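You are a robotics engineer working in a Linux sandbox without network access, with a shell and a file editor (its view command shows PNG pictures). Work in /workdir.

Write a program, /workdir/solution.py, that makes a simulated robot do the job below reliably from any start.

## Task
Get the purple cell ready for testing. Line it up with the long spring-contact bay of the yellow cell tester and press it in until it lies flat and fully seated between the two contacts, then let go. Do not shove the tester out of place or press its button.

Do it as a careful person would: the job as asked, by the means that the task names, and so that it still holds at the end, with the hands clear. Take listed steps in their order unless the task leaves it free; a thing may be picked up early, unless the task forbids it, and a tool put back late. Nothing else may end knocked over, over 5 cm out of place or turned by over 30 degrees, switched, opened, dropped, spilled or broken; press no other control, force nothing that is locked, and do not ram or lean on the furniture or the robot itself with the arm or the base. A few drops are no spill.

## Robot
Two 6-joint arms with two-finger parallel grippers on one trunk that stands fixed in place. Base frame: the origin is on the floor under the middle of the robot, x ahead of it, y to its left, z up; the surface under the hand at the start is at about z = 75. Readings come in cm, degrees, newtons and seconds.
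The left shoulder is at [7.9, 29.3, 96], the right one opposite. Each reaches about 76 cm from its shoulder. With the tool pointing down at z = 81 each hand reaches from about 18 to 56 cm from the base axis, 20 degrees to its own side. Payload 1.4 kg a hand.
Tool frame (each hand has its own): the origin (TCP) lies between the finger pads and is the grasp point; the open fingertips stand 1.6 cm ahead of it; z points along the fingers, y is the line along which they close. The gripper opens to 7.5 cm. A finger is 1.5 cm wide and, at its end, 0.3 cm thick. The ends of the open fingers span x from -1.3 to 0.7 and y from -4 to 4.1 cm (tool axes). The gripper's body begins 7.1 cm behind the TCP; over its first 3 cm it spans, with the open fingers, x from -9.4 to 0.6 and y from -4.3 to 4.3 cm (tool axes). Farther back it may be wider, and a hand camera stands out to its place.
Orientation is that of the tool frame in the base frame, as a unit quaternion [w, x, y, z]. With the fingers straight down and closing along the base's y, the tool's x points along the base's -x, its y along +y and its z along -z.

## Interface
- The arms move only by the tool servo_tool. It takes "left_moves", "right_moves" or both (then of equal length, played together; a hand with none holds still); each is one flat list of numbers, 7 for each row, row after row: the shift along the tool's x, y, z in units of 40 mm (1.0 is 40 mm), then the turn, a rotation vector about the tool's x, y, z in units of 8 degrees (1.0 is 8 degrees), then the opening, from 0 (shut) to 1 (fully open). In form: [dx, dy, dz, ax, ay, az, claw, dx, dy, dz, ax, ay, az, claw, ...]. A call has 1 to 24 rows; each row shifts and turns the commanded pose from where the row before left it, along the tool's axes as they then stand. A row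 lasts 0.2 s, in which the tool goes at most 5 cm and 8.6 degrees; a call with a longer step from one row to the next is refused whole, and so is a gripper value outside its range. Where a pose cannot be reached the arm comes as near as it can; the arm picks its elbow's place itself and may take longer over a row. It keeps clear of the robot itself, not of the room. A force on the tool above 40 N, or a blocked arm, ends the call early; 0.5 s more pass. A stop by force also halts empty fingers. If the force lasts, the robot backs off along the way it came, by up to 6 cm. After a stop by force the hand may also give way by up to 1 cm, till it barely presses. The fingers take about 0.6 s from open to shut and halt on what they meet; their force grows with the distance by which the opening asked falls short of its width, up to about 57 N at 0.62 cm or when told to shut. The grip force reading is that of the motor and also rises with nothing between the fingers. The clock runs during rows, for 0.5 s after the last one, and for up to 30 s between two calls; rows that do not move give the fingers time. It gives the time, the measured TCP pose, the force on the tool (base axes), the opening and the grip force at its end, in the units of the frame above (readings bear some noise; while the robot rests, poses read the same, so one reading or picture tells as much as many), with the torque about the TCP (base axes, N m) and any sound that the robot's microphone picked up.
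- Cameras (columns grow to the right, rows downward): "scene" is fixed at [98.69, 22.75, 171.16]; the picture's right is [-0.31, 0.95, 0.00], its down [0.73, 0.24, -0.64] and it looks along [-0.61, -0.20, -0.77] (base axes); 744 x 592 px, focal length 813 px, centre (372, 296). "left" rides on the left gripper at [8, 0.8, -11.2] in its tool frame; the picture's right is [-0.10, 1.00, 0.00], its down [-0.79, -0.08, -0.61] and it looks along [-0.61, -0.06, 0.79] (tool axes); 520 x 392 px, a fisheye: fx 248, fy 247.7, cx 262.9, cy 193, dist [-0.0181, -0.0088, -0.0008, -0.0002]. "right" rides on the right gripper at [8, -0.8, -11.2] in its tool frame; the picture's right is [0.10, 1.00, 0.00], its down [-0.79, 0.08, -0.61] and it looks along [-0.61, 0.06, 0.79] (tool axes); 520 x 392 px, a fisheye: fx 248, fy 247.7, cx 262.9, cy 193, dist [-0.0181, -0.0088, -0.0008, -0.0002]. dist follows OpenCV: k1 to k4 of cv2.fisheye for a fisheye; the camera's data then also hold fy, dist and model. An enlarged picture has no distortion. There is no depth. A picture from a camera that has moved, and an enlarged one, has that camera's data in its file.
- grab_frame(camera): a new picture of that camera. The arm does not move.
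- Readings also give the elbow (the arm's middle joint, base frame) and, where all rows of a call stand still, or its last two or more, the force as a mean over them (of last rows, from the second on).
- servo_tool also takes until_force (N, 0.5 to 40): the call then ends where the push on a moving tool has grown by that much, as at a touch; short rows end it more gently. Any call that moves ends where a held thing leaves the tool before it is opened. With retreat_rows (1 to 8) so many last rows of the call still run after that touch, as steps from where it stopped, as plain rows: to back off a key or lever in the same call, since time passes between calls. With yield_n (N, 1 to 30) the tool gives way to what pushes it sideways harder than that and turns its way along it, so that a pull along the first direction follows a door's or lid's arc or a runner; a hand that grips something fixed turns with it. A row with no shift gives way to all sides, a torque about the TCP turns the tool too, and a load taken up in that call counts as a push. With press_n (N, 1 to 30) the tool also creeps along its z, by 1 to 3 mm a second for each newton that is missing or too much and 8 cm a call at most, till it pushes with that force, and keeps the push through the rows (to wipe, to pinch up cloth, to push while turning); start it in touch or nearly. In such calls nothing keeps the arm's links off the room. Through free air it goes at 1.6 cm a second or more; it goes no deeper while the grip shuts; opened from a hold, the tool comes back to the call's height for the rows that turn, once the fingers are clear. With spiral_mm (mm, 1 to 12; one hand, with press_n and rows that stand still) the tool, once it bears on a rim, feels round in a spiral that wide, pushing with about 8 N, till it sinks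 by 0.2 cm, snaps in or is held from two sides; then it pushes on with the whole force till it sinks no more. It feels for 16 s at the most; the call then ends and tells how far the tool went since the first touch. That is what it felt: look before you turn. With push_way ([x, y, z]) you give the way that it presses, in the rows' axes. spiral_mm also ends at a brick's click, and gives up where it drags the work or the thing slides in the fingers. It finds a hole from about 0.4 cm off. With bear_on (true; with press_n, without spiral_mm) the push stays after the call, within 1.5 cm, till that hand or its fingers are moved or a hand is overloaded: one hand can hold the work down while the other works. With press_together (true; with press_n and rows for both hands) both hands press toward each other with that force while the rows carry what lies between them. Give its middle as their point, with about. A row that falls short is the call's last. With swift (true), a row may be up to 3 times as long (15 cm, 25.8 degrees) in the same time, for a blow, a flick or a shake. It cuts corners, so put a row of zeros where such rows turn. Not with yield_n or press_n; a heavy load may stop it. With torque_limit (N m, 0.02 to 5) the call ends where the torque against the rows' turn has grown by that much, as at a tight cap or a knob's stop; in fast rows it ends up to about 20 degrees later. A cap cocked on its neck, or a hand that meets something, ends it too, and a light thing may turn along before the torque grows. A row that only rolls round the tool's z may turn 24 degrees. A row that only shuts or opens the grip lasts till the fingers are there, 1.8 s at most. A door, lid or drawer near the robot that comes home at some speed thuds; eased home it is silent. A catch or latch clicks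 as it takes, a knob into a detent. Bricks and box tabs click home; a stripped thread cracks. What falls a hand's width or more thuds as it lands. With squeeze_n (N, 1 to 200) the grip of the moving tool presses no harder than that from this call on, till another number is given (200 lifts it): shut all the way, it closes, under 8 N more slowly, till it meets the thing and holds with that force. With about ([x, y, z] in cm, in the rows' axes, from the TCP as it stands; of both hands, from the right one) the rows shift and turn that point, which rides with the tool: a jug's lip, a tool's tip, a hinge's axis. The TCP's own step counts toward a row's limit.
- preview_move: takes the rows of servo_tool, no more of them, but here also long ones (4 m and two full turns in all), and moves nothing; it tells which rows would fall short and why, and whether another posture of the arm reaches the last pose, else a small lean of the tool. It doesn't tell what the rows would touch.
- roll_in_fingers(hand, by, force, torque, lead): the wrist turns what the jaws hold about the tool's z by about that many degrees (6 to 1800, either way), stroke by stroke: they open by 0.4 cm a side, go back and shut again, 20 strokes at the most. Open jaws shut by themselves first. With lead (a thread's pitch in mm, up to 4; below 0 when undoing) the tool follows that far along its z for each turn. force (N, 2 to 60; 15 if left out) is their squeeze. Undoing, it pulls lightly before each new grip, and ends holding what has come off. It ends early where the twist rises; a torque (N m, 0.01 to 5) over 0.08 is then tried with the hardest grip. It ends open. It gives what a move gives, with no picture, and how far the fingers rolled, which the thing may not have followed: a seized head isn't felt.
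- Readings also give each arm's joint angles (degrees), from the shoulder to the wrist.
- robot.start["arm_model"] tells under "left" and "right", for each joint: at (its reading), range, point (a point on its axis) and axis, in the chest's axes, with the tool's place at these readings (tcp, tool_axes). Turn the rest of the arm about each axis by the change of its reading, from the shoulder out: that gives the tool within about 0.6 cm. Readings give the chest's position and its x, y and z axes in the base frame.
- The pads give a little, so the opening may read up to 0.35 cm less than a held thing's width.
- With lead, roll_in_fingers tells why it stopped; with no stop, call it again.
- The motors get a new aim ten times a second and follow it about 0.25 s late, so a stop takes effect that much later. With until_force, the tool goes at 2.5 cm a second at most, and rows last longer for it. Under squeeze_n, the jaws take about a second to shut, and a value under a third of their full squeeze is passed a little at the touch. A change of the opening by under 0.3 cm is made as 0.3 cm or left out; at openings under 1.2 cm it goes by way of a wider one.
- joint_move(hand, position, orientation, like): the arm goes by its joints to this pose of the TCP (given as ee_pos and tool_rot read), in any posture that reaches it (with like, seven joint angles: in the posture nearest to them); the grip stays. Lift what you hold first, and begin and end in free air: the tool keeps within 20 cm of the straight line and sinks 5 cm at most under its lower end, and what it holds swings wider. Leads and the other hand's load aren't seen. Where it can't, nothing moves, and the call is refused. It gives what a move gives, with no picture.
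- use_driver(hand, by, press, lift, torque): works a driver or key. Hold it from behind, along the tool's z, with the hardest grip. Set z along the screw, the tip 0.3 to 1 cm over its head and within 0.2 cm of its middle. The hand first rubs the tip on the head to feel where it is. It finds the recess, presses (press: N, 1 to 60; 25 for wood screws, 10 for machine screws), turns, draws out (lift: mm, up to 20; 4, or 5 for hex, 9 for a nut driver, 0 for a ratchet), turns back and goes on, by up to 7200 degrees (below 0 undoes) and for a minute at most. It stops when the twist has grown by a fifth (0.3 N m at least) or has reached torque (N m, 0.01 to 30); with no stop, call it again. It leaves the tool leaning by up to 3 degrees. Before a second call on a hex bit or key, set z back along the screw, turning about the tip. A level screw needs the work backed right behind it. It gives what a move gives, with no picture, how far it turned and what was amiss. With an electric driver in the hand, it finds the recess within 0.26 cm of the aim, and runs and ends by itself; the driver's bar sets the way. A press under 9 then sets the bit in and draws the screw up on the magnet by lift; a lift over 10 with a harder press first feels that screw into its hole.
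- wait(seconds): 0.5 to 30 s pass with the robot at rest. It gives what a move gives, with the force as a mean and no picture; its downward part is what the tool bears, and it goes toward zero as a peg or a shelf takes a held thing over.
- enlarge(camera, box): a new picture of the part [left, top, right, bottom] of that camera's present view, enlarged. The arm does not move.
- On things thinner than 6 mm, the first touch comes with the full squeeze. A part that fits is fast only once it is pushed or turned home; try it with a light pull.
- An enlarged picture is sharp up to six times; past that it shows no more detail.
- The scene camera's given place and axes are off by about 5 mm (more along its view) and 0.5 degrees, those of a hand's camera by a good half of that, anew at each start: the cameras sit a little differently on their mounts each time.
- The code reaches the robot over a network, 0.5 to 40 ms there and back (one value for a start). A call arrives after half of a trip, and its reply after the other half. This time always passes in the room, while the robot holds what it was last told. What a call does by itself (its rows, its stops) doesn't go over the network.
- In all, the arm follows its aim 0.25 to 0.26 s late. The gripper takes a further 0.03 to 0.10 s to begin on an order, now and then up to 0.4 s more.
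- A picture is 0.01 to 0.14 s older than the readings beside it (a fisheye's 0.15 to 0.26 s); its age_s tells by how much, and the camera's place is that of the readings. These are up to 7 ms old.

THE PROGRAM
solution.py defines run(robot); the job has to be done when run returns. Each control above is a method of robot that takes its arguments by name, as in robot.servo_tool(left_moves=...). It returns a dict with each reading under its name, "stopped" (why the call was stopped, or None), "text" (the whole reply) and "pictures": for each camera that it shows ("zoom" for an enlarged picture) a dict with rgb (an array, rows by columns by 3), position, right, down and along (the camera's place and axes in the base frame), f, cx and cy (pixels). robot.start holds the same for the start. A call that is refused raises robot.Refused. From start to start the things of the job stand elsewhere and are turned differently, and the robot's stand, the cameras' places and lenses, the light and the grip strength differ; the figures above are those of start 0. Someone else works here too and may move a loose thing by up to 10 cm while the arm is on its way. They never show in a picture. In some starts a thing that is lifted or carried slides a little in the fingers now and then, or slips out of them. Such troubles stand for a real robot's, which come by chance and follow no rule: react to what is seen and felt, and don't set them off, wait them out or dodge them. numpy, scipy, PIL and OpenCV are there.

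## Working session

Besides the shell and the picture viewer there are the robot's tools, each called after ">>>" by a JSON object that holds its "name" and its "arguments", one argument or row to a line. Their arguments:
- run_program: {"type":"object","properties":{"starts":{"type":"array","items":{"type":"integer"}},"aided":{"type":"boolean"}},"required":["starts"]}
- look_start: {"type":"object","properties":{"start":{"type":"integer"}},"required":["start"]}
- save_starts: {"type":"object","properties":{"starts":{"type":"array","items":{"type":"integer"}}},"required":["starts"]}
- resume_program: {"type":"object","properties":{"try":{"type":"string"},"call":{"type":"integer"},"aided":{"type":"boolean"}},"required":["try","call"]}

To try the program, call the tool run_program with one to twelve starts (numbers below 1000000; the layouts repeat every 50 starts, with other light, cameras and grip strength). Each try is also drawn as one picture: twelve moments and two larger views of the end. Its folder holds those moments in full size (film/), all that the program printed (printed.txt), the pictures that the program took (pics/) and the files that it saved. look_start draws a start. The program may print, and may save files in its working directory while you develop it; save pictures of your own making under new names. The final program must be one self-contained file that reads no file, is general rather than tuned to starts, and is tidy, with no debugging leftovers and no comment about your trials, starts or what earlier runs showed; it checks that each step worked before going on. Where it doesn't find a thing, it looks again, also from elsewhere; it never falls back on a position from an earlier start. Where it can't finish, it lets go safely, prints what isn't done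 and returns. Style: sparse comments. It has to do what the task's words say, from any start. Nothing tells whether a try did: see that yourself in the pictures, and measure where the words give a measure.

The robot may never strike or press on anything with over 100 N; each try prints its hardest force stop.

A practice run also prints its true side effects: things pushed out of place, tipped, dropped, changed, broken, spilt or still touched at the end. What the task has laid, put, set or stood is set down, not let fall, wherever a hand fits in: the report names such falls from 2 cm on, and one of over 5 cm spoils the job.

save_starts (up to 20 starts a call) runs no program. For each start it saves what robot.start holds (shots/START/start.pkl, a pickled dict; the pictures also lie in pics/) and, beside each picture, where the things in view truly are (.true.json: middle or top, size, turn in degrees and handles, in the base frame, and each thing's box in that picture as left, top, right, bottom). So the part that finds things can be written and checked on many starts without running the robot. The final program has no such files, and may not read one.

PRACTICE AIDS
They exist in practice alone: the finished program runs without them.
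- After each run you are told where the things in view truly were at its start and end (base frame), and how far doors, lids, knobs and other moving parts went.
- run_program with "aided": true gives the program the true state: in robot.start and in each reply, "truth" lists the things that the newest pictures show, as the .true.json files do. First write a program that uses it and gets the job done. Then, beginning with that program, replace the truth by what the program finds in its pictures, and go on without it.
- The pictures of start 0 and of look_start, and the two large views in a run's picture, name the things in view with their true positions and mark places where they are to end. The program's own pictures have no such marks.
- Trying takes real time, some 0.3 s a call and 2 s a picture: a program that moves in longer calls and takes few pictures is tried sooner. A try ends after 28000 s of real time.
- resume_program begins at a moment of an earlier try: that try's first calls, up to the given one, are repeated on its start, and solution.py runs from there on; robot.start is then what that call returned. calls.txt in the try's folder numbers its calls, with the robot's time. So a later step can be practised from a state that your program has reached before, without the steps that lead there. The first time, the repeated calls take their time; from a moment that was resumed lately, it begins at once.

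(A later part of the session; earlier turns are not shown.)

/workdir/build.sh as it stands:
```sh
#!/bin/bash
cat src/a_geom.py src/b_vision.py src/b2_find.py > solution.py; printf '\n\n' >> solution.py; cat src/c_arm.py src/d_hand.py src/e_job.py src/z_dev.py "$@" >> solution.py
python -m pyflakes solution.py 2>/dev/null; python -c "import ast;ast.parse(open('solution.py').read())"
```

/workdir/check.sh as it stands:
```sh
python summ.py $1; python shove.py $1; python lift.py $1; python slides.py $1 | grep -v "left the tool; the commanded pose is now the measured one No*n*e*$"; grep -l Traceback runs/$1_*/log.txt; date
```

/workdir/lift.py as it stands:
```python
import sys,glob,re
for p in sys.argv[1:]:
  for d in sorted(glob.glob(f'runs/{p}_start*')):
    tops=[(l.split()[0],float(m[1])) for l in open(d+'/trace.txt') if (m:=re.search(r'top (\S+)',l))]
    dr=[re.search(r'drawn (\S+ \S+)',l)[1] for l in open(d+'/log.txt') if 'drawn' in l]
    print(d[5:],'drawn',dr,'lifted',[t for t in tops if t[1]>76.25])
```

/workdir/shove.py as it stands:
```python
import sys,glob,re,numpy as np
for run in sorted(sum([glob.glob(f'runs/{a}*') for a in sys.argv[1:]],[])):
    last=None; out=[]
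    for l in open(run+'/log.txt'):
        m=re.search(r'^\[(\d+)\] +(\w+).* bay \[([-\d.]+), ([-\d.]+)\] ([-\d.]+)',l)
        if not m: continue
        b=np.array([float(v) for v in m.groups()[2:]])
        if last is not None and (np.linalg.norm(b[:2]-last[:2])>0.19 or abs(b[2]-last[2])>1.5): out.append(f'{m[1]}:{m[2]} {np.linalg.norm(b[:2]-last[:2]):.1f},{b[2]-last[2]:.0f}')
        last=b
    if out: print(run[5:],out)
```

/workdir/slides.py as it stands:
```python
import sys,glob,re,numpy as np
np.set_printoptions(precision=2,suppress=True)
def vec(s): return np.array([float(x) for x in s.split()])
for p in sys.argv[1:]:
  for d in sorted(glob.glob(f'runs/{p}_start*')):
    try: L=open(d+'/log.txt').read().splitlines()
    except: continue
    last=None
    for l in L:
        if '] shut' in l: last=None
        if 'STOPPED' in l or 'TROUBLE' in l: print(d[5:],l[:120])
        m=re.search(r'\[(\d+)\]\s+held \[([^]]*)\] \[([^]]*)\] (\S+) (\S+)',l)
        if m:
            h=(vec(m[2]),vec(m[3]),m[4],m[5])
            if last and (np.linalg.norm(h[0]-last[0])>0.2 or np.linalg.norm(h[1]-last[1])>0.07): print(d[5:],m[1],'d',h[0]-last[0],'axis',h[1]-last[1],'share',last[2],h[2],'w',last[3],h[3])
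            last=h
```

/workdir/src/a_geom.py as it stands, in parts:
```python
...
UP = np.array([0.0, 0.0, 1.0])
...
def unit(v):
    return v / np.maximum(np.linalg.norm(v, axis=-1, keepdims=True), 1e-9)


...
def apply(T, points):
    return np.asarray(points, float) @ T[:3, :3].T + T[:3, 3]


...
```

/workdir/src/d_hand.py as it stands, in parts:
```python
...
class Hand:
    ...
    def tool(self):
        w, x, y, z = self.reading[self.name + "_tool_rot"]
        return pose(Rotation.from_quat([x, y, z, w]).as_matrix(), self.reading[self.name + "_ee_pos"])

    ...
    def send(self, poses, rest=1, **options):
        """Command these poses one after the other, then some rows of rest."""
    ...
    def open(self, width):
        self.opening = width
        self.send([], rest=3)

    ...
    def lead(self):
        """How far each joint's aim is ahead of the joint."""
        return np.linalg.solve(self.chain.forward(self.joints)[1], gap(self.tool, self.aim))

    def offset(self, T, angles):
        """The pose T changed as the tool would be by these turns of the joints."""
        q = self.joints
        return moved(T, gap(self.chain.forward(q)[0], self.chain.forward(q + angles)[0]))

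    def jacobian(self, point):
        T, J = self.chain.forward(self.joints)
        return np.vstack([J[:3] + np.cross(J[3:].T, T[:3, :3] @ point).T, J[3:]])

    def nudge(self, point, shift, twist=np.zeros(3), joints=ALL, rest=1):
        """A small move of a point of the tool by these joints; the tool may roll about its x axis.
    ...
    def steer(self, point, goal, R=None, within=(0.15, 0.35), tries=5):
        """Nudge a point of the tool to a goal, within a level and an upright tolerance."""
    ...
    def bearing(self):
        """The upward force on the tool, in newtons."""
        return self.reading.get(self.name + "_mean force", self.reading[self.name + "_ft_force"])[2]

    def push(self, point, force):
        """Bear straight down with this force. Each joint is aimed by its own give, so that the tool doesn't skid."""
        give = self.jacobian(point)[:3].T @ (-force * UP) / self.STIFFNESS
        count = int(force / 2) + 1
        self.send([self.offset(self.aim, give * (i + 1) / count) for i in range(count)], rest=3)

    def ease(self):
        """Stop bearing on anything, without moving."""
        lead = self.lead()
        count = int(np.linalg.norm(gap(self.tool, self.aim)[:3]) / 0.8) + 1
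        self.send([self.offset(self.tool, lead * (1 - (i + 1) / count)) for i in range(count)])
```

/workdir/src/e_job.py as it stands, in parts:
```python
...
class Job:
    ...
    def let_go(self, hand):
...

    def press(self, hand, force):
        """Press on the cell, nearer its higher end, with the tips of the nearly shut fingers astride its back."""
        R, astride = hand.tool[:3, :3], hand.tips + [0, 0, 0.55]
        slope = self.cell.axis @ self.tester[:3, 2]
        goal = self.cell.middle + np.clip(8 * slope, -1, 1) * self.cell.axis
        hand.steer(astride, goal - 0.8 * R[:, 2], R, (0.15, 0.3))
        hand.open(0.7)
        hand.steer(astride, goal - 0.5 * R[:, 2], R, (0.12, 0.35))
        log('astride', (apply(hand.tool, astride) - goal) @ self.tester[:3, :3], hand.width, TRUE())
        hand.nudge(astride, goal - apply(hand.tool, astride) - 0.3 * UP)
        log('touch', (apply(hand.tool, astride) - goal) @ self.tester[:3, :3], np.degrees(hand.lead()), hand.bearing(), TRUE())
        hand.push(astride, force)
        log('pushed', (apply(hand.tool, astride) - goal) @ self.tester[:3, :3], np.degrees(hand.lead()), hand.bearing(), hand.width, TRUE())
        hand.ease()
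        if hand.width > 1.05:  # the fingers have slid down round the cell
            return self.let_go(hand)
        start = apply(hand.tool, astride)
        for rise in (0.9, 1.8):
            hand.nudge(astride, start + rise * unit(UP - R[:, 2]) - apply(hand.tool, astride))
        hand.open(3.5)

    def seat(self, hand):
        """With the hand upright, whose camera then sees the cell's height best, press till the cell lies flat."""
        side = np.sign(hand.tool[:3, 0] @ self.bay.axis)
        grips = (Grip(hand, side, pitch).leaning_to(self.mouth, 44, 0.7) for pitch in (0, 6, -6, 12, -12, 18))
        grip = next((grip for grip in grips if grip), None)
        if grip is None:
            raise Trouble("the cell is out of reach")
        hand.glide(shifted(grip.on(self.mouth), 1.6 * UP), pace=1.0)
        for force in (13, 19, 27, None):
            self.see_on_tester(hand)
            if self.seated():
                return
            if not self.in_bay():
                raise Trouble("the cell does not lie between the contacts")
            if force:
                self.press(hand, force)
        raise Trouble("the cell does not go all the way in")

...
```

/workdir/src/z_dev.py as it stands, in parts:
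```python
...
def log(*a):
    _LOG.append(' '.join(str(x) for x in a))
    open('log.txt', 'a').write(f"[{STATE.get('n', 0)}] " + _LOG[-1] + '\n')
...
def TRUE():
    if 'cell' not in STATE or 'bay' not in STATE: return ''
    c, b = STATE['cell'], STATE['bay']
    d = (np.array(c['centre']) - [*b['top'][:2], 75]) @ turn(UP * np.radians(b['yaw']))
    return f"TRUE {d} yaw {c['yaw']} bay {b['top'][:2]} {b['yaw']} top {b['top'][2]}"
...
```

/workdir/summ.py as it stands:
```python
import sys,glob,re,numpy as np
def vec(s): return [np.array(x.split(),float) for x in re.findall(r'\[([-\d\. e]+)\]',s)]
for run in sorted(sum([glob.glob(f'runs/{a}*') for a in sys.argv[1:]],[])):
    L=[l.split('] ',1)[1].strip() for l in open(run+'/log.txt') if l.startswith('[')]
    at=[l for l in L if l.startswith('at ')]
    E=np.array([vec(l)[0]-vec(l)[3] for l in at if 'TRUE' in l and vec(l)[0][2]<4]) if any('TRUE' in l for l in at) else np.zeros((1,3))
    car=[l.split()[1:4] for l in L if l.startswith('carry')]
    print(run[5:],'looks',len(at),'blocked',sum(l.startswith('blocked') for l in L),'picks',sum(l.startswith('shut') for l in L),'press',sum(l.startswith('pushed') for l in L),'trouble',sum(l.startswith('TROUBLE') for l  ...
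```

```bash
cd /workdir && ./check.sh 044; cat lg.sh; ./lg.sh 044_start171 | cut -c1-230 | head -150
```

```text
044_start171 looks 32 blocked 3 picks 1 press 1 trouble 1 err [ 0.16 -0.04 -0.15] grip [-1, 12, -14] minshare 0.62
044_start172 looks 12 blocked 1 picks 1 press 1 trouble 0 err [0.07 0.01 0.07] grip [1, 0, 0] minshare 0.55
044_start174 looks 21 blocked 0 picks 1 press 1 trouble 0 err [ 0.    0.02 -0.01] grip [-1, 12, -13] minshare 0.47
044_start175 looks 20 blocked 2 picks 1 press 1 trouble 0 err [ 0.08 -0.05  0.03] grip [1, 0, -6] minshare 0.47
044_start176 looks 7 blocked 0 picks 1 press 1 trouble 0 err [0.07 0.03 0.02] grip [1, -12, -6] minshare 0.5
044_start178 looks 22 blocked 2 picks 1 press 1 trouble 0 err [-0.06  0.02 -0.11] grip [1, -12, -13] minshare 0.58
044_start179 looks 18 blocked 1 picks 1 press 1 trouble 0 err [ 0.13  0.01 -0.08] grip [-1, 8, -12] minshare 0.6
044_start180 looks 16 blocked 1 picks 1 press 1 trouble 0 err [ 0.07  0.02 -0.03] grip [-1, 8, -11] minshare 0.62
044_start181 looks 5 blocked 0 picks 1 press 1 trouble 0 err [ 0.09 -0.02 -0.01] grip [1, -24, -6] minshare 0.53
044_start182 looks 20 blocked 1 picks 1 press 1 trouble 0 err [0.16 0.04 0.1 ] grip [1, -8, -8] minshare 0.49
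044_start176 ['46:drawn 0.2,0']
044_start171 drawn ['2.75 0.93', '2.75 0.71', '2.02 0.59'] lifted []
044_start172 drawn ['1.71 0.89'] lifted []
044_start174 drawn ['2.08 0.89'] lifted []
044_start175 drawn ['1.74 0.75'] lifted []
044_start176 drawn ['1.85 0.82'] lifted []
044_start178 drawn ['1.81 0.89'] lifted []
044_start179 drawn ['1.77 0.9'] lifted []
044_start180 drawn ['1.73 0.52'] lifted []
044_start181 drawn ['2.29 0.73'] lifted []
044_start182 drawn ['2.15 0.97'] lifted []
044_start171 [129] STOPPED stopped in row 13 (left hand): the force on the tool passed its limit at 40 N (the readings are from after
044_start171 [129] TROUBLE the left arm did not finish a move (stopped in row 13 (left hand): the force on the tool passed its limit 
044_start182 30 d [ 0.02 -0.04  0.3 ] axis [ 0.   -0.   -0.05] share 0.53 0.62 w 1.3 1.27
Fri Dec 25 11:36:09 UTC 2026
#!/bin/bash
# lg.sh dir [from] [to] [extra filter]
awk -v a=${2:-0} -v b=${3:-9999} '{n=substr($1,2,length($1)-2)+0; if(n>=a&&n<=b)print}' runs/$1/log.txt | grep -v "tester n\|loose share\|POL${4:+\|$4}" | sed 's/ bay \[[^]]*\] [0-9.]*//; s/the commanded pose.*//; s/  */ /g' | cut -c1-170
[2] tester [55.89 7.29 75. ] [ 0.71 0.71 -0. ]
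[3] cell [46.24 1.16 76.28] [ 0.31 -0.95 0.01] 2.5
[3] plan left -1 0 -12 None
[7] cell [45.72 2.36 75.67] [ 0.31 -0.95 -0. ] 3.4
[9] cell [45.98 2.43 75.8 ] [ 0.31 -0.95 -0.02] 4.3
[12] cell [46. 2.4 75.85] [ 0.31 -0.95 -0.02] 5.5
[14] down [-0.05 0.01 0.07] [-0.04 0.31 0.27 -0.61 -0.08 -0.17] 1.3
[15] down [ 0.2 -0.12 -0.14] [-0.02 0.96 -0.01 0.01 -0.09 -0.28] 2.5
[16] down [ 0.19 -0.13 -0.16] [-0.12 1.12 0.58 -0.42 -0.45 -0.04] 3.4
[17] down [ 0.18 -0.14 -0.19] [-0.17 1.25 1.22 -0.83 -0.62 -0.42] 4.4
[19] shut 1.29 [ 0.22 -0.13 -0.1 ] TRUE [-11.46 2.26 0.7 ] yaw -72.0 top 76.2
[20] held [-0.26 0. 0.87] [-0.97 -0.01 0.23] 0.62 1.29
[24] held [-0.24 0. 0.88] [-0.97 -0. 0.23] 0.64 1.29
[24] carry -1.0 12 -13.545836050426162 TRUE [-11.1 2.33 4.7 ] yaw -71.0 top 76.2
[27] held [-0.23 0.09 0.93] [-0.97 0. 0.22] 0.74 1.29
[27] at [-0.16 -0.63 5.37] [0. 0.82 0.81] lead [-0.21 0.11 0.58 -0.67 0.37 0.52] 0.13 TRUE [-0.28 -0.57 5.5 ] yaw 44.0 top 76.2 None
[29] held [-0.23 0.08 0.94] [-0.97 -0. 0.23] 0.74 1.29
[29] at [ 0.15 -0.12 4.59] [ 0. -0.04 -0.63] lead [-0.09 0.83 -0.04 0.33 -0.01 0.18] 1.67 TRUE [ 0.07 -0.07 4.7 ] yaw 45.0 top 76.2 near
[31] held [-0.21 0.07 1.03] [-0.98 -0. 0.22] 0.74 1.29
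[31] at [0.04 0.27 3.36] [ 0. -0.12 -0.84] lead [-0.02 0.22 0.54 -0.52 0.31 -0.16] 0.93 TRUE [-0.14 0.28 3.6 ] yaw 45.0 top 76.2 near
[33] held [-0.22 0.11 1. ] [-0.98 0. 0.22] 0.74 1.29
[33] at [0.08 0.09 3.41] [-0. -0.06 -0.09] lead [-0.05 0.16 0.14 -0.27 -0.47 -0.25] 0.25 TRUE [-0.14 0.14 3.6 ] yaw 45.0 top 76.2 shift
[35] held [-0.23 0.09 0.92] [-0.97 -0. 0.23] 0.68 1.29
[35] at [-0.1 0.03 3.5 ] [ 0. -0.95 0.32] lead [-0. -0.06 0.27 -0.5 -0.3 -0.26] -0.09 TRUE [-0.21 0.07 3.6 ] yaw 44.0 top 76.2 shift
[37] held [-0.23 0.12 0.95] [-0.97 -0. 0.23] 0.73 1.29
[37] at [ 0.04 -0.15 3.48] [-0. -0.39 0.21] lead [-0.02 -0.08 0.14 -0.03 0.1 -0.1 ] 0.0 TRUE [-0.07 -0.07 3.6 ] yaw 44.0 top 76.2 shift
[39] held [-0.22 0.1 0.99] [-0.98 0. 0.22] 0.7 1.29
[39] at [-0. -0. 2.95] [ 0. -0.5 0.15] lead [ 0.03 0.5 0.53 -0.43 0.24 0.07] 0.83 TRUE [-0.14 0. 3.1 ] yaw 44.0 top 76.2 sink
[41] held [-0.22 0.1 0.99] [-0.97 0. 0.22] 0.7 1.29
[41] at [-0.01 -0. 2.95] [-0. -0.56 0.19] lead [-0.06 1.06 0.28 -0.45 0.03 -0.01] 3.51 TRUE [-0.14 0. 3.1 ] yaw 45.0 top 76.2 sink
[43] held [-0.22 0.11 0.99] [-0.97 0. 0.22] 0.7 1.29
[43] at [-0.01 -0.01 2.95] [ 0. -0.59 0.22] lead [-0.03 1.12 0.83 -1.1 0.01 -0.04] 3.06 TRUE [-0.14 0. 3.1 ] yaw 45.0 top 76.2 sink
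[43] blocked [-0.01 -0.01 2.95] -0.010287160863235771 [ 0.08 0. -0.06]
[46] held [-0.22 0.1 0.96] [-0.97 0. 0.22] 0.69 1.29
[46] at [-0.03 0.01 3.31] [-0. -0.63 0.23] lead [ 0.02 -1.18 0.02 0.13 -0. 0. ] -2.17 TRUE [-0.21 0.07 3.5 ] yaw 45.0 top 76.2 raise
[48] held [-0.23 0.11 0.96] [-0.97 0. 0.23] 0.67 1.29
[48] at [-0.06 0.07 3.24] [ 0. -0.84 -0.05] lead [ 0.02 -0.58 -0.17 0.16 0.4 -0.05] -0.7 TRUE [-0.21 0.07 3.4 ] yaw 45.0 top 76.2 shift
[50] held [-0.23 0.1 0.94] [-0.97 -0. 0.23] 0.68 1.29
[50] at [0.08 0.03 3.21] [-0. -0.42 -0.14] lead [-0.07 -0.25 -0.45 0.33 0.24 -0.32] -0.75 TRUE [-0.07 0.07 3.4 ] yaw 45.0 top 76.2 shift
[52] held [-0.22 0.11 0.97] [-0.98 0. 0.22] 0.74 1.29
[52] at [ 0.17 -0.1 3.03] [ 0. 0.07 -0.29] lead [ 0.02 1. -0.41 0.33 0.21 -0.03] 1.5 TRUE [0. 0. 3.2] yaw 45.0 top 76.2 sink
[54] held [-0.23 0.09 0.96] [-0.97 0. 0.22] 0.66 1.29
[54] at [0.01 0.13 3. ] [ 0. -0.42 0.04] lead [ 0.02 0.16 -0.04 -0.29 -0.14 -0.01] -0.82 TRUE [-0.14 0.14 3.2 ] yaw 45.0 top 76.2 shift
[56] held [-0.23 0.06 0.94] [-0.97 0. 0.22] 0.7 1.29
[56] at [ 0.06 -0. 3.06] [-0. -0.32 0.09] lead [ 0.05 0.19 -0.44 -0.03 -0.02 -0. ] 0.1 TRUE [-0.07 0.07 3.2 ] yaw 45.0 top 76.2 shift
[58] held [-0.22 0.08 0.98] [-0.98 0. 0.22] 0.84 1.29
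[58] at [ 0.16 -0.17 2.77] [ 0. -0.08 -0.02] lead [ 0.09 0.66 -0.31 0.19 -0.09 -0.04] 1.3 TRUE [ 0. -0.14 3. ] yaw 45.0 top 76.2 sink
[60] held [-0.22 0.07 0.97] [-0.97 0. 0.22] 0.83 1.29
[60] at [ 0.16 -0.18 2.75] [-0. -0.24 0.02] lead [ 0.02 0.66 0.24 -0.1 -0.03 0.03] 1.35 TRUE [ 0. -0.14 2.9 ] yaw 45.0 top 76.2 sink
[62] held [-0.22 0.08 0.97] [-0.97 0. 0.22] 0.81 1.29
[62] at [ 0.16 -0.18 2.75] [-0. -0.26 0.02] lead [-0.04 0.95 0.29 0.02 -0.02 -0.02] 2.49 TRUE [ 0. -0.14 2.9 ] yaw 45.0 top 76.2 sink
[64] held [-0.22 0.08 0.96] [-0.97 0. 0.22] 0.81 1.29
[64] at [ 0.16 -0.18 2.75] [-0. -0.38 0.03] lead [-0.1 1.21 0.35 0.13 -0.04 -0.11] 2.8 TRUE [ 0. -0.14 2.9 ] yaw 45.0 top 76.2 sink
[64] blocked [ 0.16 -0.18 2.75] -0.006619260487441389 [ 0.07 0. -0.09]
[68] drawn 2.75 0.93 [0.02 0.03 0.96] TRUE [ 0. -0.14 3.8 ] yaw 45.0 top 76.2
[69] held [-0.23 0.07 0.96] [-0.97 0. 0.23] 0.72 1.29
[69] at [ 0.12 -0.2 3.68] [-0. -0.42 0.13] lead [ 0.05 -1.1 0.07 0.07 -0.25 -0.03] -1.6 TRUE [ 0. -0.14 3.8 ] yaw 45.0 top 76.2 raise
[71] held [-0.22 0.09 0.98] [-0.97 0. 0.22] 0.72 1.29
[71] at [ 0.1 -0.1 3.36] [-0. -0.33 0.06] lead [-0.03 0.54 0.62 -0.3 -0.12 -0.03] 1.51 TRUE [-0.07 -0.07 3.5 ] yaw 45.0 top 76.2 sink
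[73] held [-0.22 0.11 0.97] [-0.97 0. 0.23] 0.74 1.29
[73] at [0.02 0.1 2.73] [-0. -1.2 0.14] lead [-0.04 0.61 0.6 -0.43 -0.13 0.07] 2.54 TRUE [-0.14 0.14 2.9 ] yaw 45.0 top 76.2 sink
[75] held [-0.22 0.1 0.96] [-0.97 0. 0.24] 0.75 1.29
[75] at [0.02 0.1 2.73] [ 0. -1.28 0.22] lead [ 0. 0.96 0.62 -0.88 -0.06 0.04] 3.35 TRUE [-0.14 0.14 2.9 ] yaw 45.0 top 76.2 sink
[77] held [-0.22 0.1 0.96] [-0.97 0. 0.24] 0.75 1.29
[77] at [0.02 0.1 2.73] [ 0. -1.27 0.26] lead [ 0. 1.3 0.63 -1.32 -0.03 0.02] 4.26 TRUE [-0.14 0.14 2.9 ] yaw 45.0 top 76.2 sink
[77] blocked [0.02 0.1 2.73] -0.022153757008320736 [ 0.23 0. -0.23]
[81] drawn 2.75 0.71 [-0.11 -0. 0.76] TRUE [-0.21 0.07 3.6 ] yaw 45.0 top 76.2
[82] held [-0.23 0.1 0.94] [-0.97 -0. 0.24] 0.66 1.29
[82] at [0.01 0.05 3.49] [ 0. -1.4 0.04] lead [-0.03 -0.99 0.03 0.19 -0.36 -0.33] -2.5 TRUE [-0.21 0.07 3.6 ] yaw 45.0 top 76.2 raise
[84] held [-0.23 0.09 0.94] [-0.97 0. 0.24] 0.67 1.29
[84] at [0.17 0.16 3.44] [-0. -0.87 -0.12] lead [-0.05 -0.44 -0.17 0.06 0.09 -0.26] -0.62 TRUE [-0. 0.14 3.6 ] yaw 45.0 top 76.2 shift
[86] held [-0.23 0.1 0.94] [-0.97 0. 0.24] 0.66 1.29
[86] at [0.17 0.16 3.46] [ 0. -0.81 0.15] lead [-0.01 -0.33 -0.05 -0.39 0.09 -0.1 ] -0.63 TRUE [-0. 0.14 3.6 ] yaw 44.0 top 76.2 shift
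[88] held [-0.22 0.1 0.95] [-0.97 0. 0.24] 0.68 1.29
[88] at [ 0.3 -0.13 3.49] [-0. -0.47 0.11] lead [ 0.01 -0.12 -0.29 0.11 0.13 -0.13] -0.38 TRUE [ 0.07 -0.07 3.6 ] yaw 44.0 top 76.2 shift
[90] held [-0.23 0.09 0.95] [-0.97 0. 0.24] 0.68 1.29
[90] at [ 0.26 -0.04 3.47] [-0. -0.52 0.12] lead [-0.06 -0.26 -0.03 -0. -0.06 -0.05] -0.47 TRUE [ 0.07 -0.07 3.6 ] yaw 44.0 top 76.2 shift
[92] held [-0.23 0.09 0.95] [-0.97 0. 0.23] 0.7 1.29
[92] at [0.22 0.04 3.05] [ 0. -0.41 0.14] lead [ 0.09 1.13 -0.77 0.45 0.25 0.07] 1.28 TRUE [0.07 0.07 3.2 ] yaw 44.0 top 76.2 sink
[94] held [-0.21 0.1 1. ] [-0.97 0. 0.24] 0.72 1.29
[94] at [0.2 0.06 2.34] [-0. -0.72 0.14] lead [-0.02 0.84 -0.36 0.06 0.04 0. ] 0.9 TRUE [-0. 0.14 2.5 ] yaw 44.0 top 76.2 sink
[96] held [-0.22 0.12 0.97] [-0.97 0. 0.24] 0.69 1.29
[96] at [ 0.18 -0. 2.35] [ 0. -0.96 0.26] lead [ 0.01 0.98 -0.02 -0.43 0.02 0.01] 1.35 TRUE [0. 0. 2.5] yaw 44.0 top 76.2 sink
[101] drawn 2.02 0.59 [-0.22 -0.02 0.65] TRUE [0. 0. 2.5] yaw 44.0 top 76.2
[105] free [-0.02 0.02 2.49] [ 1. -0.01 -0.04] 0.88
[105] cell [55.21 7.56 77.63] [ 0.71 0.7 -0.04] 5.6
[105] on tester [-0.04 0.02 2.5 ] [ 1. -0.01 -0.03] 0.94 TRUE [0. 0. 2.5] yaw 44.0 top 76.2
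[109] astride [0.03 0.2 0.6 ] 0.72 TRUE [0. 0. 2.5] yaw 44.0 top 76.2
[110] touch [ 0. 0.11 -0.2 ] [-0.06 0.69 0.25 -0.43 -0.14 0. ] 1.7 TRUE [0. 0. 2.5] yaw 44.0 top 76.2
[111] pushed [-0.23 1.22 -2.02] [-0.05 3.22 3.17 1.52 3.07 -0.81] 10.39 0.74 TRUE [0. 0. 2.1] yaw 48.0 top 76.2
[116] free [ 0.25 -0.13 1.89] [1. 0.02 0.02] 0.64
[116] cell [55.23 7.38 77.23] [0.67 0.74 0.07] 6.3
[116] on tester [-0.04 -0.03 2.1 ] [1. 0.05 0.08] 0.74 TRUE [0. 0. 2.1] yaw 48.0 top 76.2
[127] astride [0.1 0.09 0.68] 0.67 TRUE [0. 0. 2.1] yaw 48.0 top 76.2
[128] touch [-0.11 0.13 -0.3 ] [ 0.08 0.85 -0.06 -0.19 0.49 0.17] 1.0 TRUE [0. 0. 2.1] yaw 48.0 top 76.2
[129] STOPPED stopped in row 13 (left hand): the force on the tool passed its limit at 40 N (the readings are from after the stop); 
[129] TROUBLE the left arm did not finish a move (stopped in row 13 (left hand): the force on the tool passed its limit at 40 N (the readings are from after the stop); 
[133] tester [55.91 7.23 75. ] [ 0.71 0.71 -0. ]
[134] cell [55.99 7.41 77.14] [ 0.67 0.74 -0.02] 5.7
[134] plan left 1 -12 -6 None
[138] free [-0.1 0. 1.77] [1. 0.05 0.01] 0.73
[138] cell [56.17 8.48 76.85] [ 0.67 0.74 -0.02] 5.6
[138] on tester [-0.07 0.01 1.78] [ 1. 0.05 -0.01] 0.86 TRUE [0. 0. 1.9] yaw 48.0 top 76.2
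[140] free [-0.24 -0. 1.76] [1. 0.06 0.07] 0.7
[140] cell [56.4 8.53 76.97] [ 0.67 0.74 -0.01] 5.1
[140] on tester [-0.07 0.02 1.82] [ 1. 0.05 -0.01] 0.8 TRUE [0. 0. 1.9] yaw 48.0 top 76.2
[142] free [-1.11 -0.23 0.21] [ 0.98 0.02 -0.17] 0.7
[142] cell [56.33 8.32 77.07] [ 0.67 0.74 -0.01] 5.0
[142] on tester [-0.08 0.02 1.79] [ 1. 0.05 -0.01] 0.8 TRUE [0. 0. 1.9] yaw 48.0 top 76.2
```

View /workdir/runs/044_start171/film.png

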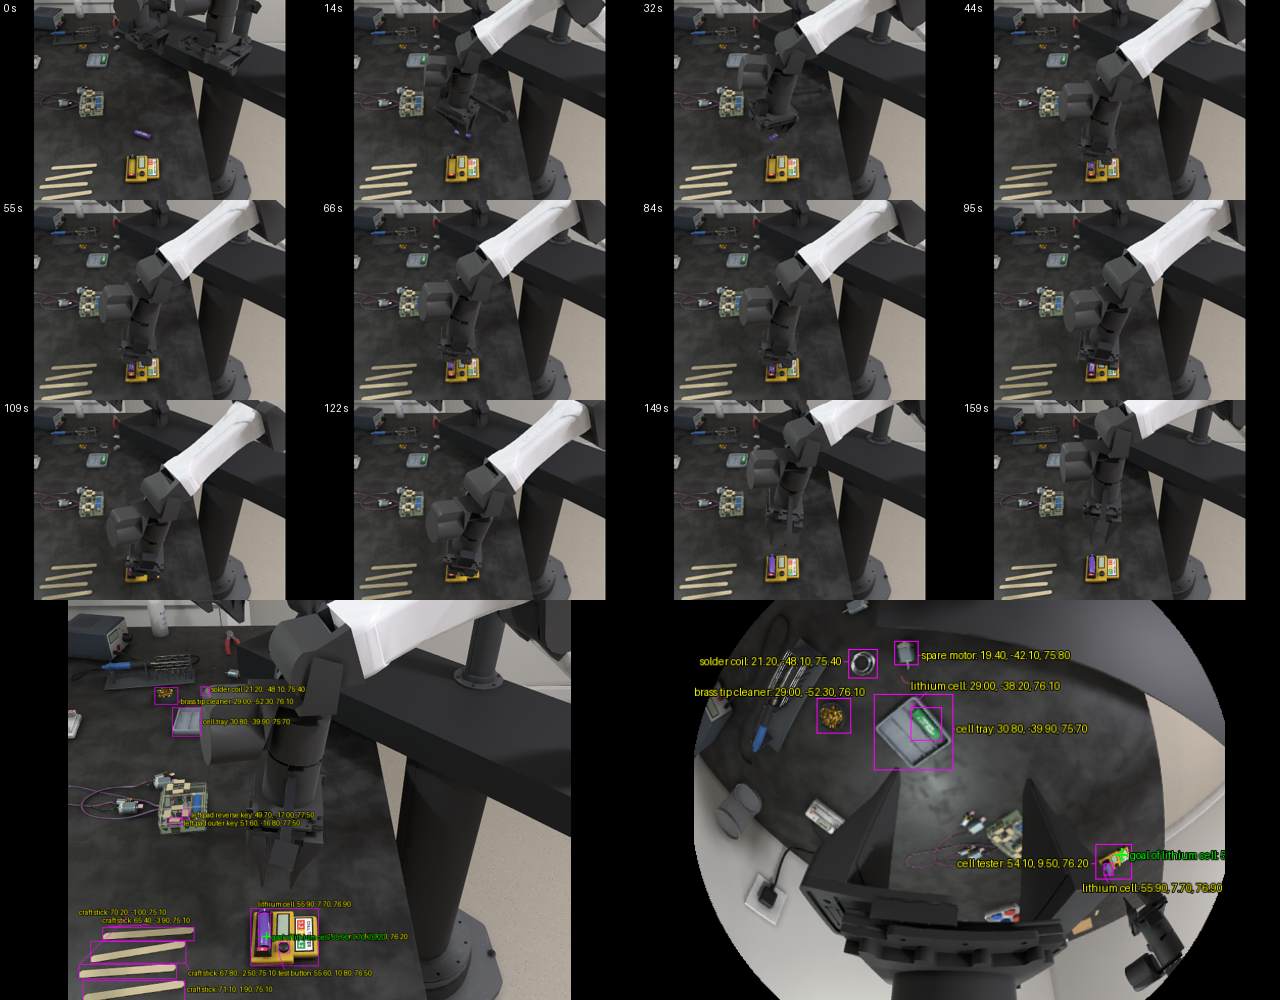

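```bash
cd /workdir && for d in runs/03[6-9]_* runs/04[0-4]_*; do awk -v d=$(basename $d) '/carry/{c=$3" "$4} /astride/{a=$0} /touch/{t=$0} /pushed/{print d, c, "|", substr(t,1,32), "|", $0}' $d/log.txt | sed 's/ bay \[[^]]*\] [0-9.]*//; s/  */ /g; s/ top.*//' | cut -c1-200; done; grep -n "^\[1\(09\|10\|11\|12\|13\|14\|2[5-9]\|30\|31\)\]" runs/044_start171/trace.txt | sed 's/ bay \[[^]]*\] [0-9.]*//; s/  */ /g'
```

```text
036_start101 1.0 -24 | [127] touch [-0. -0.19 0.49] | [128] pushed [-0.31 0.44 -1.14] [ 0.01 2.78 5.55 6.27 -1.45 0.89] 11.01 1.05 TRUE [0. 0. 1.9] yaw 45.0
036_start107 1.0 -12 | [84] touch [ 0.03 -0.03 -0.17] [ | [85] pushed [-0.15 0.2 -1.01] [ 0.12 3.66 3.67 2.98 -2.05 0.46] 12.22 0.87 TRUE [0. 0. 1.9] yaw 45.0
036_start108 -1.0 20 | [57] touch [-0.12 0.16 -0.08] [ | [58] pushed [-0.11 0.54 -1.15] [-0.09 3.08 4.92 4.95 3.7 -1.43] 12.2 1.01 TRUE [-0. -0.14 1.9 ] yaw 44.0
036_start123 1.0 -20 | [109] touch [-0.02 0.08 -0.37] | [110] pushed [-0.18 0.4 -1.32] [ 0.08 2.56 7.08 5.52 -1.24 1.02] 13.1 0.96 TRUE [0. 0. 1.9] yaw 45.0
036_start127 1.0 -20 | [168] touch [ 0.05 0.01 -0.22] | [169] pushed [-0.23 0.67 -1.68] [-0.06 2.96 5.32 6.5 -1.8 1.1 ] 12.46 0.96 TRUE [0. 0. 1.9] yaw 45.0
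036_start135 -1.0 16 | [54] touch [ 0.01 -0.1 -0.06] [ | [55] pushed [-0.03 0.39 -1.03] [ 0.07 3.04 5.68 1.88 3.82 -0.98] 12.65 0.84 TRUE [0. 0. 1.9] yaw 45.0
036_start136 1.0 -20 | [111] touch [-0. -0.03 -0.19] | [112] pushed [-0.09 0.04 -1.17] [ 0.1 2.82 6.09 4.77 -1.9 1.12] 12.53 0.93 TRUE [ 0. -0.14 1.9 ] yaw 45.0
038_start117 1.0 -24 | [113] touch [-0.01 0.14 -0.06] | [114] pushed [-0.29 0.49 -1.04] [ 0.15 3.17 5.54 5.6 -1.16 1.04] 12.3 0.93 TRUE [0. 0. 1.9] yaw 46.0
038_start167 1.0 -28 | [111] touch [ 0.02 -0.02 -0.06] | [112] pushed [-0.29 0.24 -1.21] [ 0.1 2.66 5.8 6.2 -1.05 1.13] 12.51 0.94 TRUE [0. 0. 1.9] yaw 45.0
038_start217 1.0 -24 | [103] touch [-0.05 0.12 -0.1 ] | [104] pushed [-0.22 0.51 -1.12] [ 0.15 2.91 6.9 4.19 -0.96 1.24] 13.58 0.85 TRUE [0. 0. 1.9] yaw 44.0
038_start36 1.0 -20 | [121] touch [-0.02 0.03 -0.07] | [122] pushed [-0.08 0.48 -0.99] [ 0.06 3.13 5.91 3.55 -2.39 0.94] 12.66 0.86 TRUE [0. 0. 1.9] yaw 45.0
039_start151 1.0 -20 | [118] touch [-0.04 -0. -0.24] | [119] pushed [-0.3 0.56 -1.23] [ 0.06 3.6 5. 5.95 -1.59 1.06] 13.92 0.91 TRUE [0. 0. 1.9] yaw 44.0
039_start173 1.0 -28 | [127] touch [-0.04 -0.05 -0.07] | [128] pushed [-0.29 0.37 -1.11] [ 0.21 2.98 5.87 5.63 -1.48 1.25] 12.82 0.86 TRUE [-0.07 0.07 1.9 ] yaw 45.0
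040_start150 -1.0 0 | [56] touch [ 0.12 -0.09 -0.06] [ | [57] pushed [ 0.2 -0.02 -0.79] [-0.01 3.89 2.46 -1.08 2.21 -0.1 ] 11.91 0.92 TRUE [ 0.07 -0.07 1.9 ] yaw 46.0
040_start153 1.0 -8 | [59] touch [ 0.02 0.01 -0.19] [ | [60] pushed [-0.11 0.17 -1.06] [ 0.19 3.45 4.16 0.41 -2.4 0.39] 12.09 0.96 TRUE [ 0.07 -0.07 1.9 ] yaw 46.0
040_start155 1.0 0 | [105] touch [-0.02 0.04 -0.3 ] | [106] pushed [-0.48 0.37 -1.8 ] [-0.16 2.8 2.51 0.64 -2.23 0.04] 9.53 1.28 TRUE [0. 0. 1.9] yaw 45.0
040_start156 -1.0 8 | [86] touch [ 0.04 -0.03 -0.06] [ | [87] pushed [ 0.08 0.2 -1.13] [ 0.08 3.34 3.99 2.85 3.23 -0.91] 11.52 0.88 TRUE [0. 0. 1.9] yaw 45.0
040_start159 1.0 -8 | [71] touch [-0.12 0.09 0.01] [ | [72] pushed [-0.27 0.24 -0.81] [ 0.11 4.45 2.6 1.16 -2.32 0.25] 13.3 0.96 TRUE [0. 0. 1.9] yaw 45.0
040_start161 1.0 0 | [62] touch [ 0.03 -0.17 -0.02] [ | [63] pushed [-0.13 0.16 -1. ] [-0.01 3.51 2.84 -0.22 -2.66 0.15] 12.36 0.94 TRUE [-0.07 -0.07 1.9 ] yaw 45.0
040_start162 1.0 0 | [60] touch [-0.09 0.05 -0.2 ] [ | [61] pushed [-0.03 0.16 -0.84] [ 0.16 3.31 3.94 -0.4 -2.35 0.1 ] 12.26 0.47 TRUE [ 0.07 -0.07 1.9 ] yaw 45.0
040_start164 1.0 0 | [256] touch [-0.07 -0.03 0.05] | [257] pushed [-0.11 0.25 -0.76] [ 0.04 4.14 2.41 -0.16 -2.78 -0.06] 12.71 0.94 TRUE [0. 0. 1.9] yaw 51.0
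040_start165 -1.0 0 | [86] touch [-0.03 0.08 0.04] [ | [87] pushed [ 0.07 -0.07 -0.86] [ 0.09 3.7 2.82 -0.82 2.41 -0.24] 11.61 0.86 TRUE [0. 0. 1.9] yaw 45.0
040_start168 1.0 -8 | [80] touch [ 0.04 -0.16 0.26] [ | [81] pushed [-0.18 0.33 -1. ] [-0.05 3.68 3.34 2.8 -2.2 0.52] 11.94 1.01 TRUE [ 0. -0.14 1.9 ] yaw 45.0
040_start169 -1.0 8 | [98] touch [0.12 0.09 0.04] [-0. | [99] pushed [ 0.15 0.4 -0.98] [-0.01 3.6 3.04 0.55 2.86 -0.57] 11.21 0.89 TRUE [ 0.07 -0.07 1.9 ] yaw 46.0
040_start170 1.0 -8 | [95] touch [ 0.04 0.01 -0.18] [ | [96] pushed [-0.05 0.17 -0.81] [ 0.06 3.87 4.08 1.09 -2.55 0.5 ] 13.77 0.87 TRUE [0. 0. 1.9] yaw 45.0
041_start101 1.0 -24 | [127] touch [-0.02 0.06 -0.15] | [128] pushed [-0.21 0.47 -1.24] [ 0.05 2.91 5.82 5.81 -1.43 0.99] 13.21 0.63 TRUE [ 0.07 -0.07 1.9 ] yaw 45.0
041_start108 -1.0 20 | [54] touch [ 0.05 -0.07 0.04] [ | [55] pushed [ 0.13 0.5 -1.21] [ 0.03 3.12 4.99 5.51 3.43 -1.46] 12.63 0.76 TRUE [0. 0. 1.9] yaw 45.0
041_start155 1.0 0 | [54] touch [-0.06 0.11 -0.22] [ | [55] pushed [-0.26 0.32 -1.01] [ 0.07 3.66 2.64 0.34 -2.64 0.09] 12.22 0.63 TRUE [ 0. -0.14 1.9 ] yaw 46.0
041_start164 1.0 0 | [59] touch [-0.07 0.05 -0.03] [ | [60] pushed [-0.22 0.21 -0.87] [ 0.25 3.58 3.17 0.16 -2.44 0.17] 12.6 0.7 TRUE [0. 0. 1.9] yaw 45.0
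042_start164 | [27] touch [ 0.04 -0.07 0.05] [ | [28] pushed [-0.14 0.12 -0.69] [ 0.15 3.29 3.54 -0.17 -2.67 0.12] 12.56 0.8 
044_start171 -1.0 12 | [110] touch [ 0. 0.11 -0.2 ] | [111] pushed [-0.23 1.22 -2.02] [-0.05 3.22 3.17 1.52 3.07 -0.81] 10.39 0.74 TRUE [0. 0. 2.1] yaw 48.0
044_start172 1.0 0 | [63] touch [-0.04 0.12 -0.04] [ | [64] pushed [-0.21 0.26 -0.92] [ 0.07 3.85 3.14 0.08 -2.74 0.2 ] 12.45 0.7 TRUE [0. 0. 1.9] yaw 46.0
044_start174 -1.0 12 | [81] touch [-0.01 0.09 -0.09] [ | [82] pushed [ 0.02 0.52 -0.88] [ 0.16 3.93 3.69 1.82 3.53 -1.03] 12.82 0.86 TRUE [0. 0. 1.9] yaw 45.0
044_start175 1.0 0 | [81] touch [-0.06 0.02 -0.01] [ | [82] pushed [-0.13 -0.03 -0.8 ] [ 0.03 3.69 2.88 0.29 -2.3 0.35] 12.31 0.63 TRUE [0. 0. 1.9] yaw 46.0
044_start176 1.0 -12 | [60] touch [-0.03 -0.06 -0.08] [ | [61] pushed [-0.16 0.29 -1.03] [ 0.16 3.43 4.43 1.93 -2.29 0.66] 12.85 0.76 TRUE [0. 0. 1.9] yaw 46.0
044_start178 1.0 -12 | [86] touch [-0. -0.14 0.13] [ | [87] pushed [-0.12 0.04 -0.84] [ 0.11 3.3 4.44 1.25 -2.46 0.45] 13.48 0.71 TRUE [0. 0. 1.9] yaw 47.0
044_start179 -1.0 8 | [84] touch [ 0.03 0.02 -0.23] [ | [85] pushed [ 0.03 0.22 -1.02] [ 0.04 3.46 4.2 1.14 3.22 -0.77] 11.85 0.82 TRUE [0. 0. 1.9] yaw 45.0
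044_start180 -1.0 8 | [75] touch [ 0.12 -0.06 -0.02] [ | [76] pushed [ 0.02 0.35 -1.34] [-0.09 3.5 3.18 2.62 3.14 -0.92] 11.45 0.86 TRUE [0. 0. 1.9] yaw 45.0
044_start181 1.0 -24 | [56] touch [-0.02 0.05 -0.08] [ | [57] pushed [-0.12 0.54 -0.98] [ 0.14 2.89 6.64 4.75 -1.24 1.28] 13.88 0.76 TRUE [ 0.07 -0.07 1.9 ] yaw 45.0
044_start182 1.0 -8 | [85] touch [-0.02 -0.18 -0. ] [ | [86] pushed [-0.14 0.29 -0.96] [ 0.04 3.65 3.56 2.6 -2.59 0.48] 12.89 0.74 TRUE [0. 0. 1.9] yaw 45.0
62:[109] l t 102.7 aim [54.23 7.8 79.87] gap [-0.14 0.11 -0.38] [0.12 0.5 0.02] q [18.7 60.6 55.4 51.2 84. 64. ] F [1.4, -1.2, 0.7] w 0.72 TRUE [0. 0. 2.5] yaw 44.0 top 76.2
63:[110] l t 104.0 aim [54.26 7.67 78.75] gap [-0.14 0.06 -0.7 ] [0.04 0.53 0.03] q [18.7 61.6 55.4 50.5 84. 64.1] F [-2.6, 0.5, 1.7] w 0.72 TRUE [0. 0. 2.5] yaw 44.0 top 76.2
64:[111] l t 106.5 aim [50.63 10.15 73.07] gap [-2.85 1.96 -4.62] [ 5.51 6.41 -0.23] q [18.7 63.4 55.5 51.5 84.9 63.9] F [-3.2, 1.0, 10.3] w 0.74 TRUE [0. 0. 2.1] yaw 48.0 top 76.2
65:[112] l t 108.9 aim [53.48 8.19 77.69] gap [ 0.03 0.16 -0.26] [ 0.51 -0.04 0.04] q [18.7 63.1 55.3 51.8 84.4 64. ] F [-5.8, 1.5, -0.3] w 0.72 TRUE [0. 0. 2.1] yaw 48.0 top 76.2
66:[113] l t 110.2 aim [53.7 8.17 79.59] gap [0.18 0. 0.77] [ 0.01 -0.81 0. ] q [18.7 62. 55.6 52.4 84.6 64. ] F [5.7, -0.6, -0.6] w 0.72 TRUE [0. 0. 2.1] yaw 48.0 top 76.2
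67:[114] l t 111.5 aim [53.44 8.2 80.5 ] gap [-0.03 0.09 0.7 ] [ 0.32 -0.28 0.08] q [18.8 60.7 55.8 53.1 84.6 64. ] F [6.1, -1.2, -0.8] w 0.72 TRUE [0. 0. 2.1] yaw 48.0 top 76.2
77:[125] l t 125.2 aim [55.34 7.97 80.87] gap [ 0.27 -0.08 0.78] [-0.44 -0.88 -0.08] q [17.6 60.9 55.7 49.3 82.5 63.2] F [-5.6, 1.6, -0.6] w 0.67 TRUE [0. 0. 2.1] yaw 48.0 top 76.2
78:[126] l t 126.1 aim [55.3 8.12 80.83] gap [0.25 0.05 0.73] [ 0.04 -0.81 0.18] q [17.6 60.8 55.7 49.4 82.7 63.2] F [3.3, -1.2, -1.6] w 0.67 TRUE [0. 0. 2.1] yaw 48.0 top 76.2
79:[127] l t 127.0 aim [54.83 8.27 79.18] gap [-0.26 0.12 -0.76] [0.53 0.76 0.12] q [17.6 61.2 55.4 49.7 82.8 63.4] F [-5.7, 1.3, 0.7] w 0.67 TRUE [0. 0. 2.1] yaw 48.0 top 76.2
80:[128] l t 128.3 aim [54.8 8.14 78.2 ] gap [-0.1 0.1 -0.77] [0.61 0.45 0.2 ] q [17.8 62.2 55.5 49. 82.8 63.4] F [-1.5, 0.9, 1.0] w 0.67 TRUE [0. 0. 2.1] yaw 48.0 top 76.2
81:[129] l t 131.7 aim [49.03 11.92 70.05] gap [-5.27 3.17 -7.77] [ 9.89 10.66 -0.82] q [17.5 63.8 54.7 51. 83.5 63.4] F [5.8, -1.0, 0.3] w 0.67 snap TRUE [0. 0. 1.9] yaw 48.0 top 76.2
82:[130] l t 134.8 aim [51.64 9.92 89. ] gap [0.19 0.03 1.08] [-0.89 -1.13 -0.08] q [17.4 50.7 55.9 64.3 84.1 63.2] F [3.2, -0.5, -1.4] w 0.67 TRUE [0. 0. 1.9] yaw 48.0 top 76.2
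83:[131] l t 135.6 aim [51.64 9.92 89. ] gap [0.21 0.02 1.1 ] [-0.95 -1.27 -0.07] q [17.3 50.7 55.9 64.3 84. 63.3] F [2.7, -1.2, 0.3] w 0.67 TRUE [0. 0. 1.9] yaw 48.0 top 76.2
```

```bash
cd /workdir && sed -n '105,132p' runs/044_start171/calls.txt | cut -c1-260; ls runs/044_start171/pics | tail -20; diff <(sed -n '/def press/,/def seat/p' src_old_036/e_job.py) <(sed -n '/def press/,/def seat/p' src/e_job.py)
```

```text
105 95.3 s enlarge
106 97.5 s servo_tool
107 98.4 s servo_tool
108 101.3 s servo_tool
109 102.7 s servo_tool
110 104.0 s servo_tool
111 106.5 s servo_tool
112 108.9 s servo_tool
113 110.2 s servo_tool
114 111.5 s servo_tool
115 113.7 s servo_tool
116 113.7 s enlarge
117 116.2 s servo_tool
118 117.3 s servo_tool
119 118.2 s servo_tool
120 119.2 s servo_tool
121 120.1 s servo_tool
122 122.4 s servo_tool
123 123.3 s servo_tool
124 124.3 s servo_tool
125 125.2 s servo_tool
126 126.1 s servo_tool
127 127.0 s servo_tool
128 128.3 s servo_tool
129 131.7 s servo_tool
130 134.8 s servo_tool
131 135.6 s joint_move
132 135.6 s enlarge
113_zoom.json
113_zoom.png
116_zoom.json
116_zoom.png
121_zoom.json
121_zoom.png
134_zoom.json
134_zoom.png
153_zoom.json
153_zoom.png
154_zoom.json
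154_zoom.png
155_zoom.json
155_zoom.png
161_zoom.json
161_zoom.png
163_zoom.json
163_zoom.png
165_zoom.json
165_zoom.png
3c3
<         R, astride = hand.tool[:3, :3], hand.tips + [0, 0, 0.5]
---
>         R, astride = hand.tool[:3, :3], hand.tips + [0, 0, 0.55]
7c7
<         hand.open(0.9)
---
>         hand.open(0.7)
14a15,16
>         if hand.width > 1.05:  # the fingers have slid down round the cell
>             return self.let_go(hand)
```

```bash
cd /workdir && cp -r src src_old_044 && python - <<'E'
p='src/e_job.py'; s=open(p).read()
old=s[s.index('    def press(self'):s.index('    def seat(self')]
new='''    def press(self, hand, force):
        """Press on the cell, nearer its higher end, with the tips of the nearly shut fingers astride its back.

        Where the hand leans, the push leans half as much, so that the tips don't skid off.
        """
        R = hand.tool[:3, :3]
        astride, way = hand.tips - 0.55 * UP @ R, unit(R[:, 2] - UP)
        slope = self.cell.axis @ self.tester[:3, 2]
        goal = self.cell.middle + np.clip(8 * slope, -1, 1) * self.cell.axis
        hand.steer(astride, goal + 0.85 * UP, R, (0.15, 0.3))
        hand.open(0.75)
        hand.steer(astride, goal + 0.55 * UP, R, (0.12, 0.35))
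        log('astride', (apply(hand.tool, astride) - goal) @ self.tester[:3, :3], hand.width, TRUE())
        hand.nudge(astride, goal - apply(hand.tool, astride) - 0.3 * UP)
        log('touch', (apply(hand.tool, astride) - goal) @ self.tester[:3, :3], np.degrees(hand.lead()), hand.bearing(), TRUE())
        hand.push(astride, force * way)
        log('pushed', (apply(hand.tool, astride) - goal) @ self.tester[:3, :3], np.degrees(hand.lead()), hand.bearing(), hand.width, TRUE())
        hand.ease()
        if hand.width > 1.05:  # the fingers have slid down round the cell
            return self.let_go(hand)
        start = apply(hand.tool, astride)
        for rise in (0.9, 1.8):
            hand.nudge(astride, start - rise * way - apply(hand.tool, astride))
        hand.open(3.5)

'''
s=s.replace(old,new); open(p,'w').write(s)
p='src/d_hand.py'; s=open(p).read()
old=s[s.index('    def push(self'):s.index('    def ease(self')]
new='''    def push(self, point, force):
        """Bear on with this force vector. Each joint is aimed by its own give, so that the tool doesn't skid."""
        give = self.jacobian(point)[:3].T @ force / self.STIFFNESS
        count = int(np.linalg.norm(force) / 2) + 1
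        self.send([self.offset(self.aim, give * (i + 1) / count) for i in range(count)], rest=3)

'''
s=s.replace(old,new); open(p,'w').write(s)
E
grep -n "push(" src/*.py; ./build.sh; ls runs | grep -o "start[0-9]*" | sed 's/start//' | sort -nu | tr '\n' ' '
```

```text
src/d_hand.py:189:    def push(self, point, force):
src/e_job.py:482:        hand.push(astride, force * way)
0 1 2 3 4 5 6 7 8 9 10 11 12 13 14 15 17 18 19 20 21 23 24 25 27 28 29 31 34 35 36 37 38 39 50 51 52 57 58 63 66 67 71 72 73 74 76 77 80 81 82 83 85 86 87 101 103 104 105 107 108 110 116 117 122 123 126 127 130 132 133 135 136 150 151 153 155 156 159 161 162 164 165 167 168 169 170 171 172 173 174 175 176 178 179 180 181 182 217 
```

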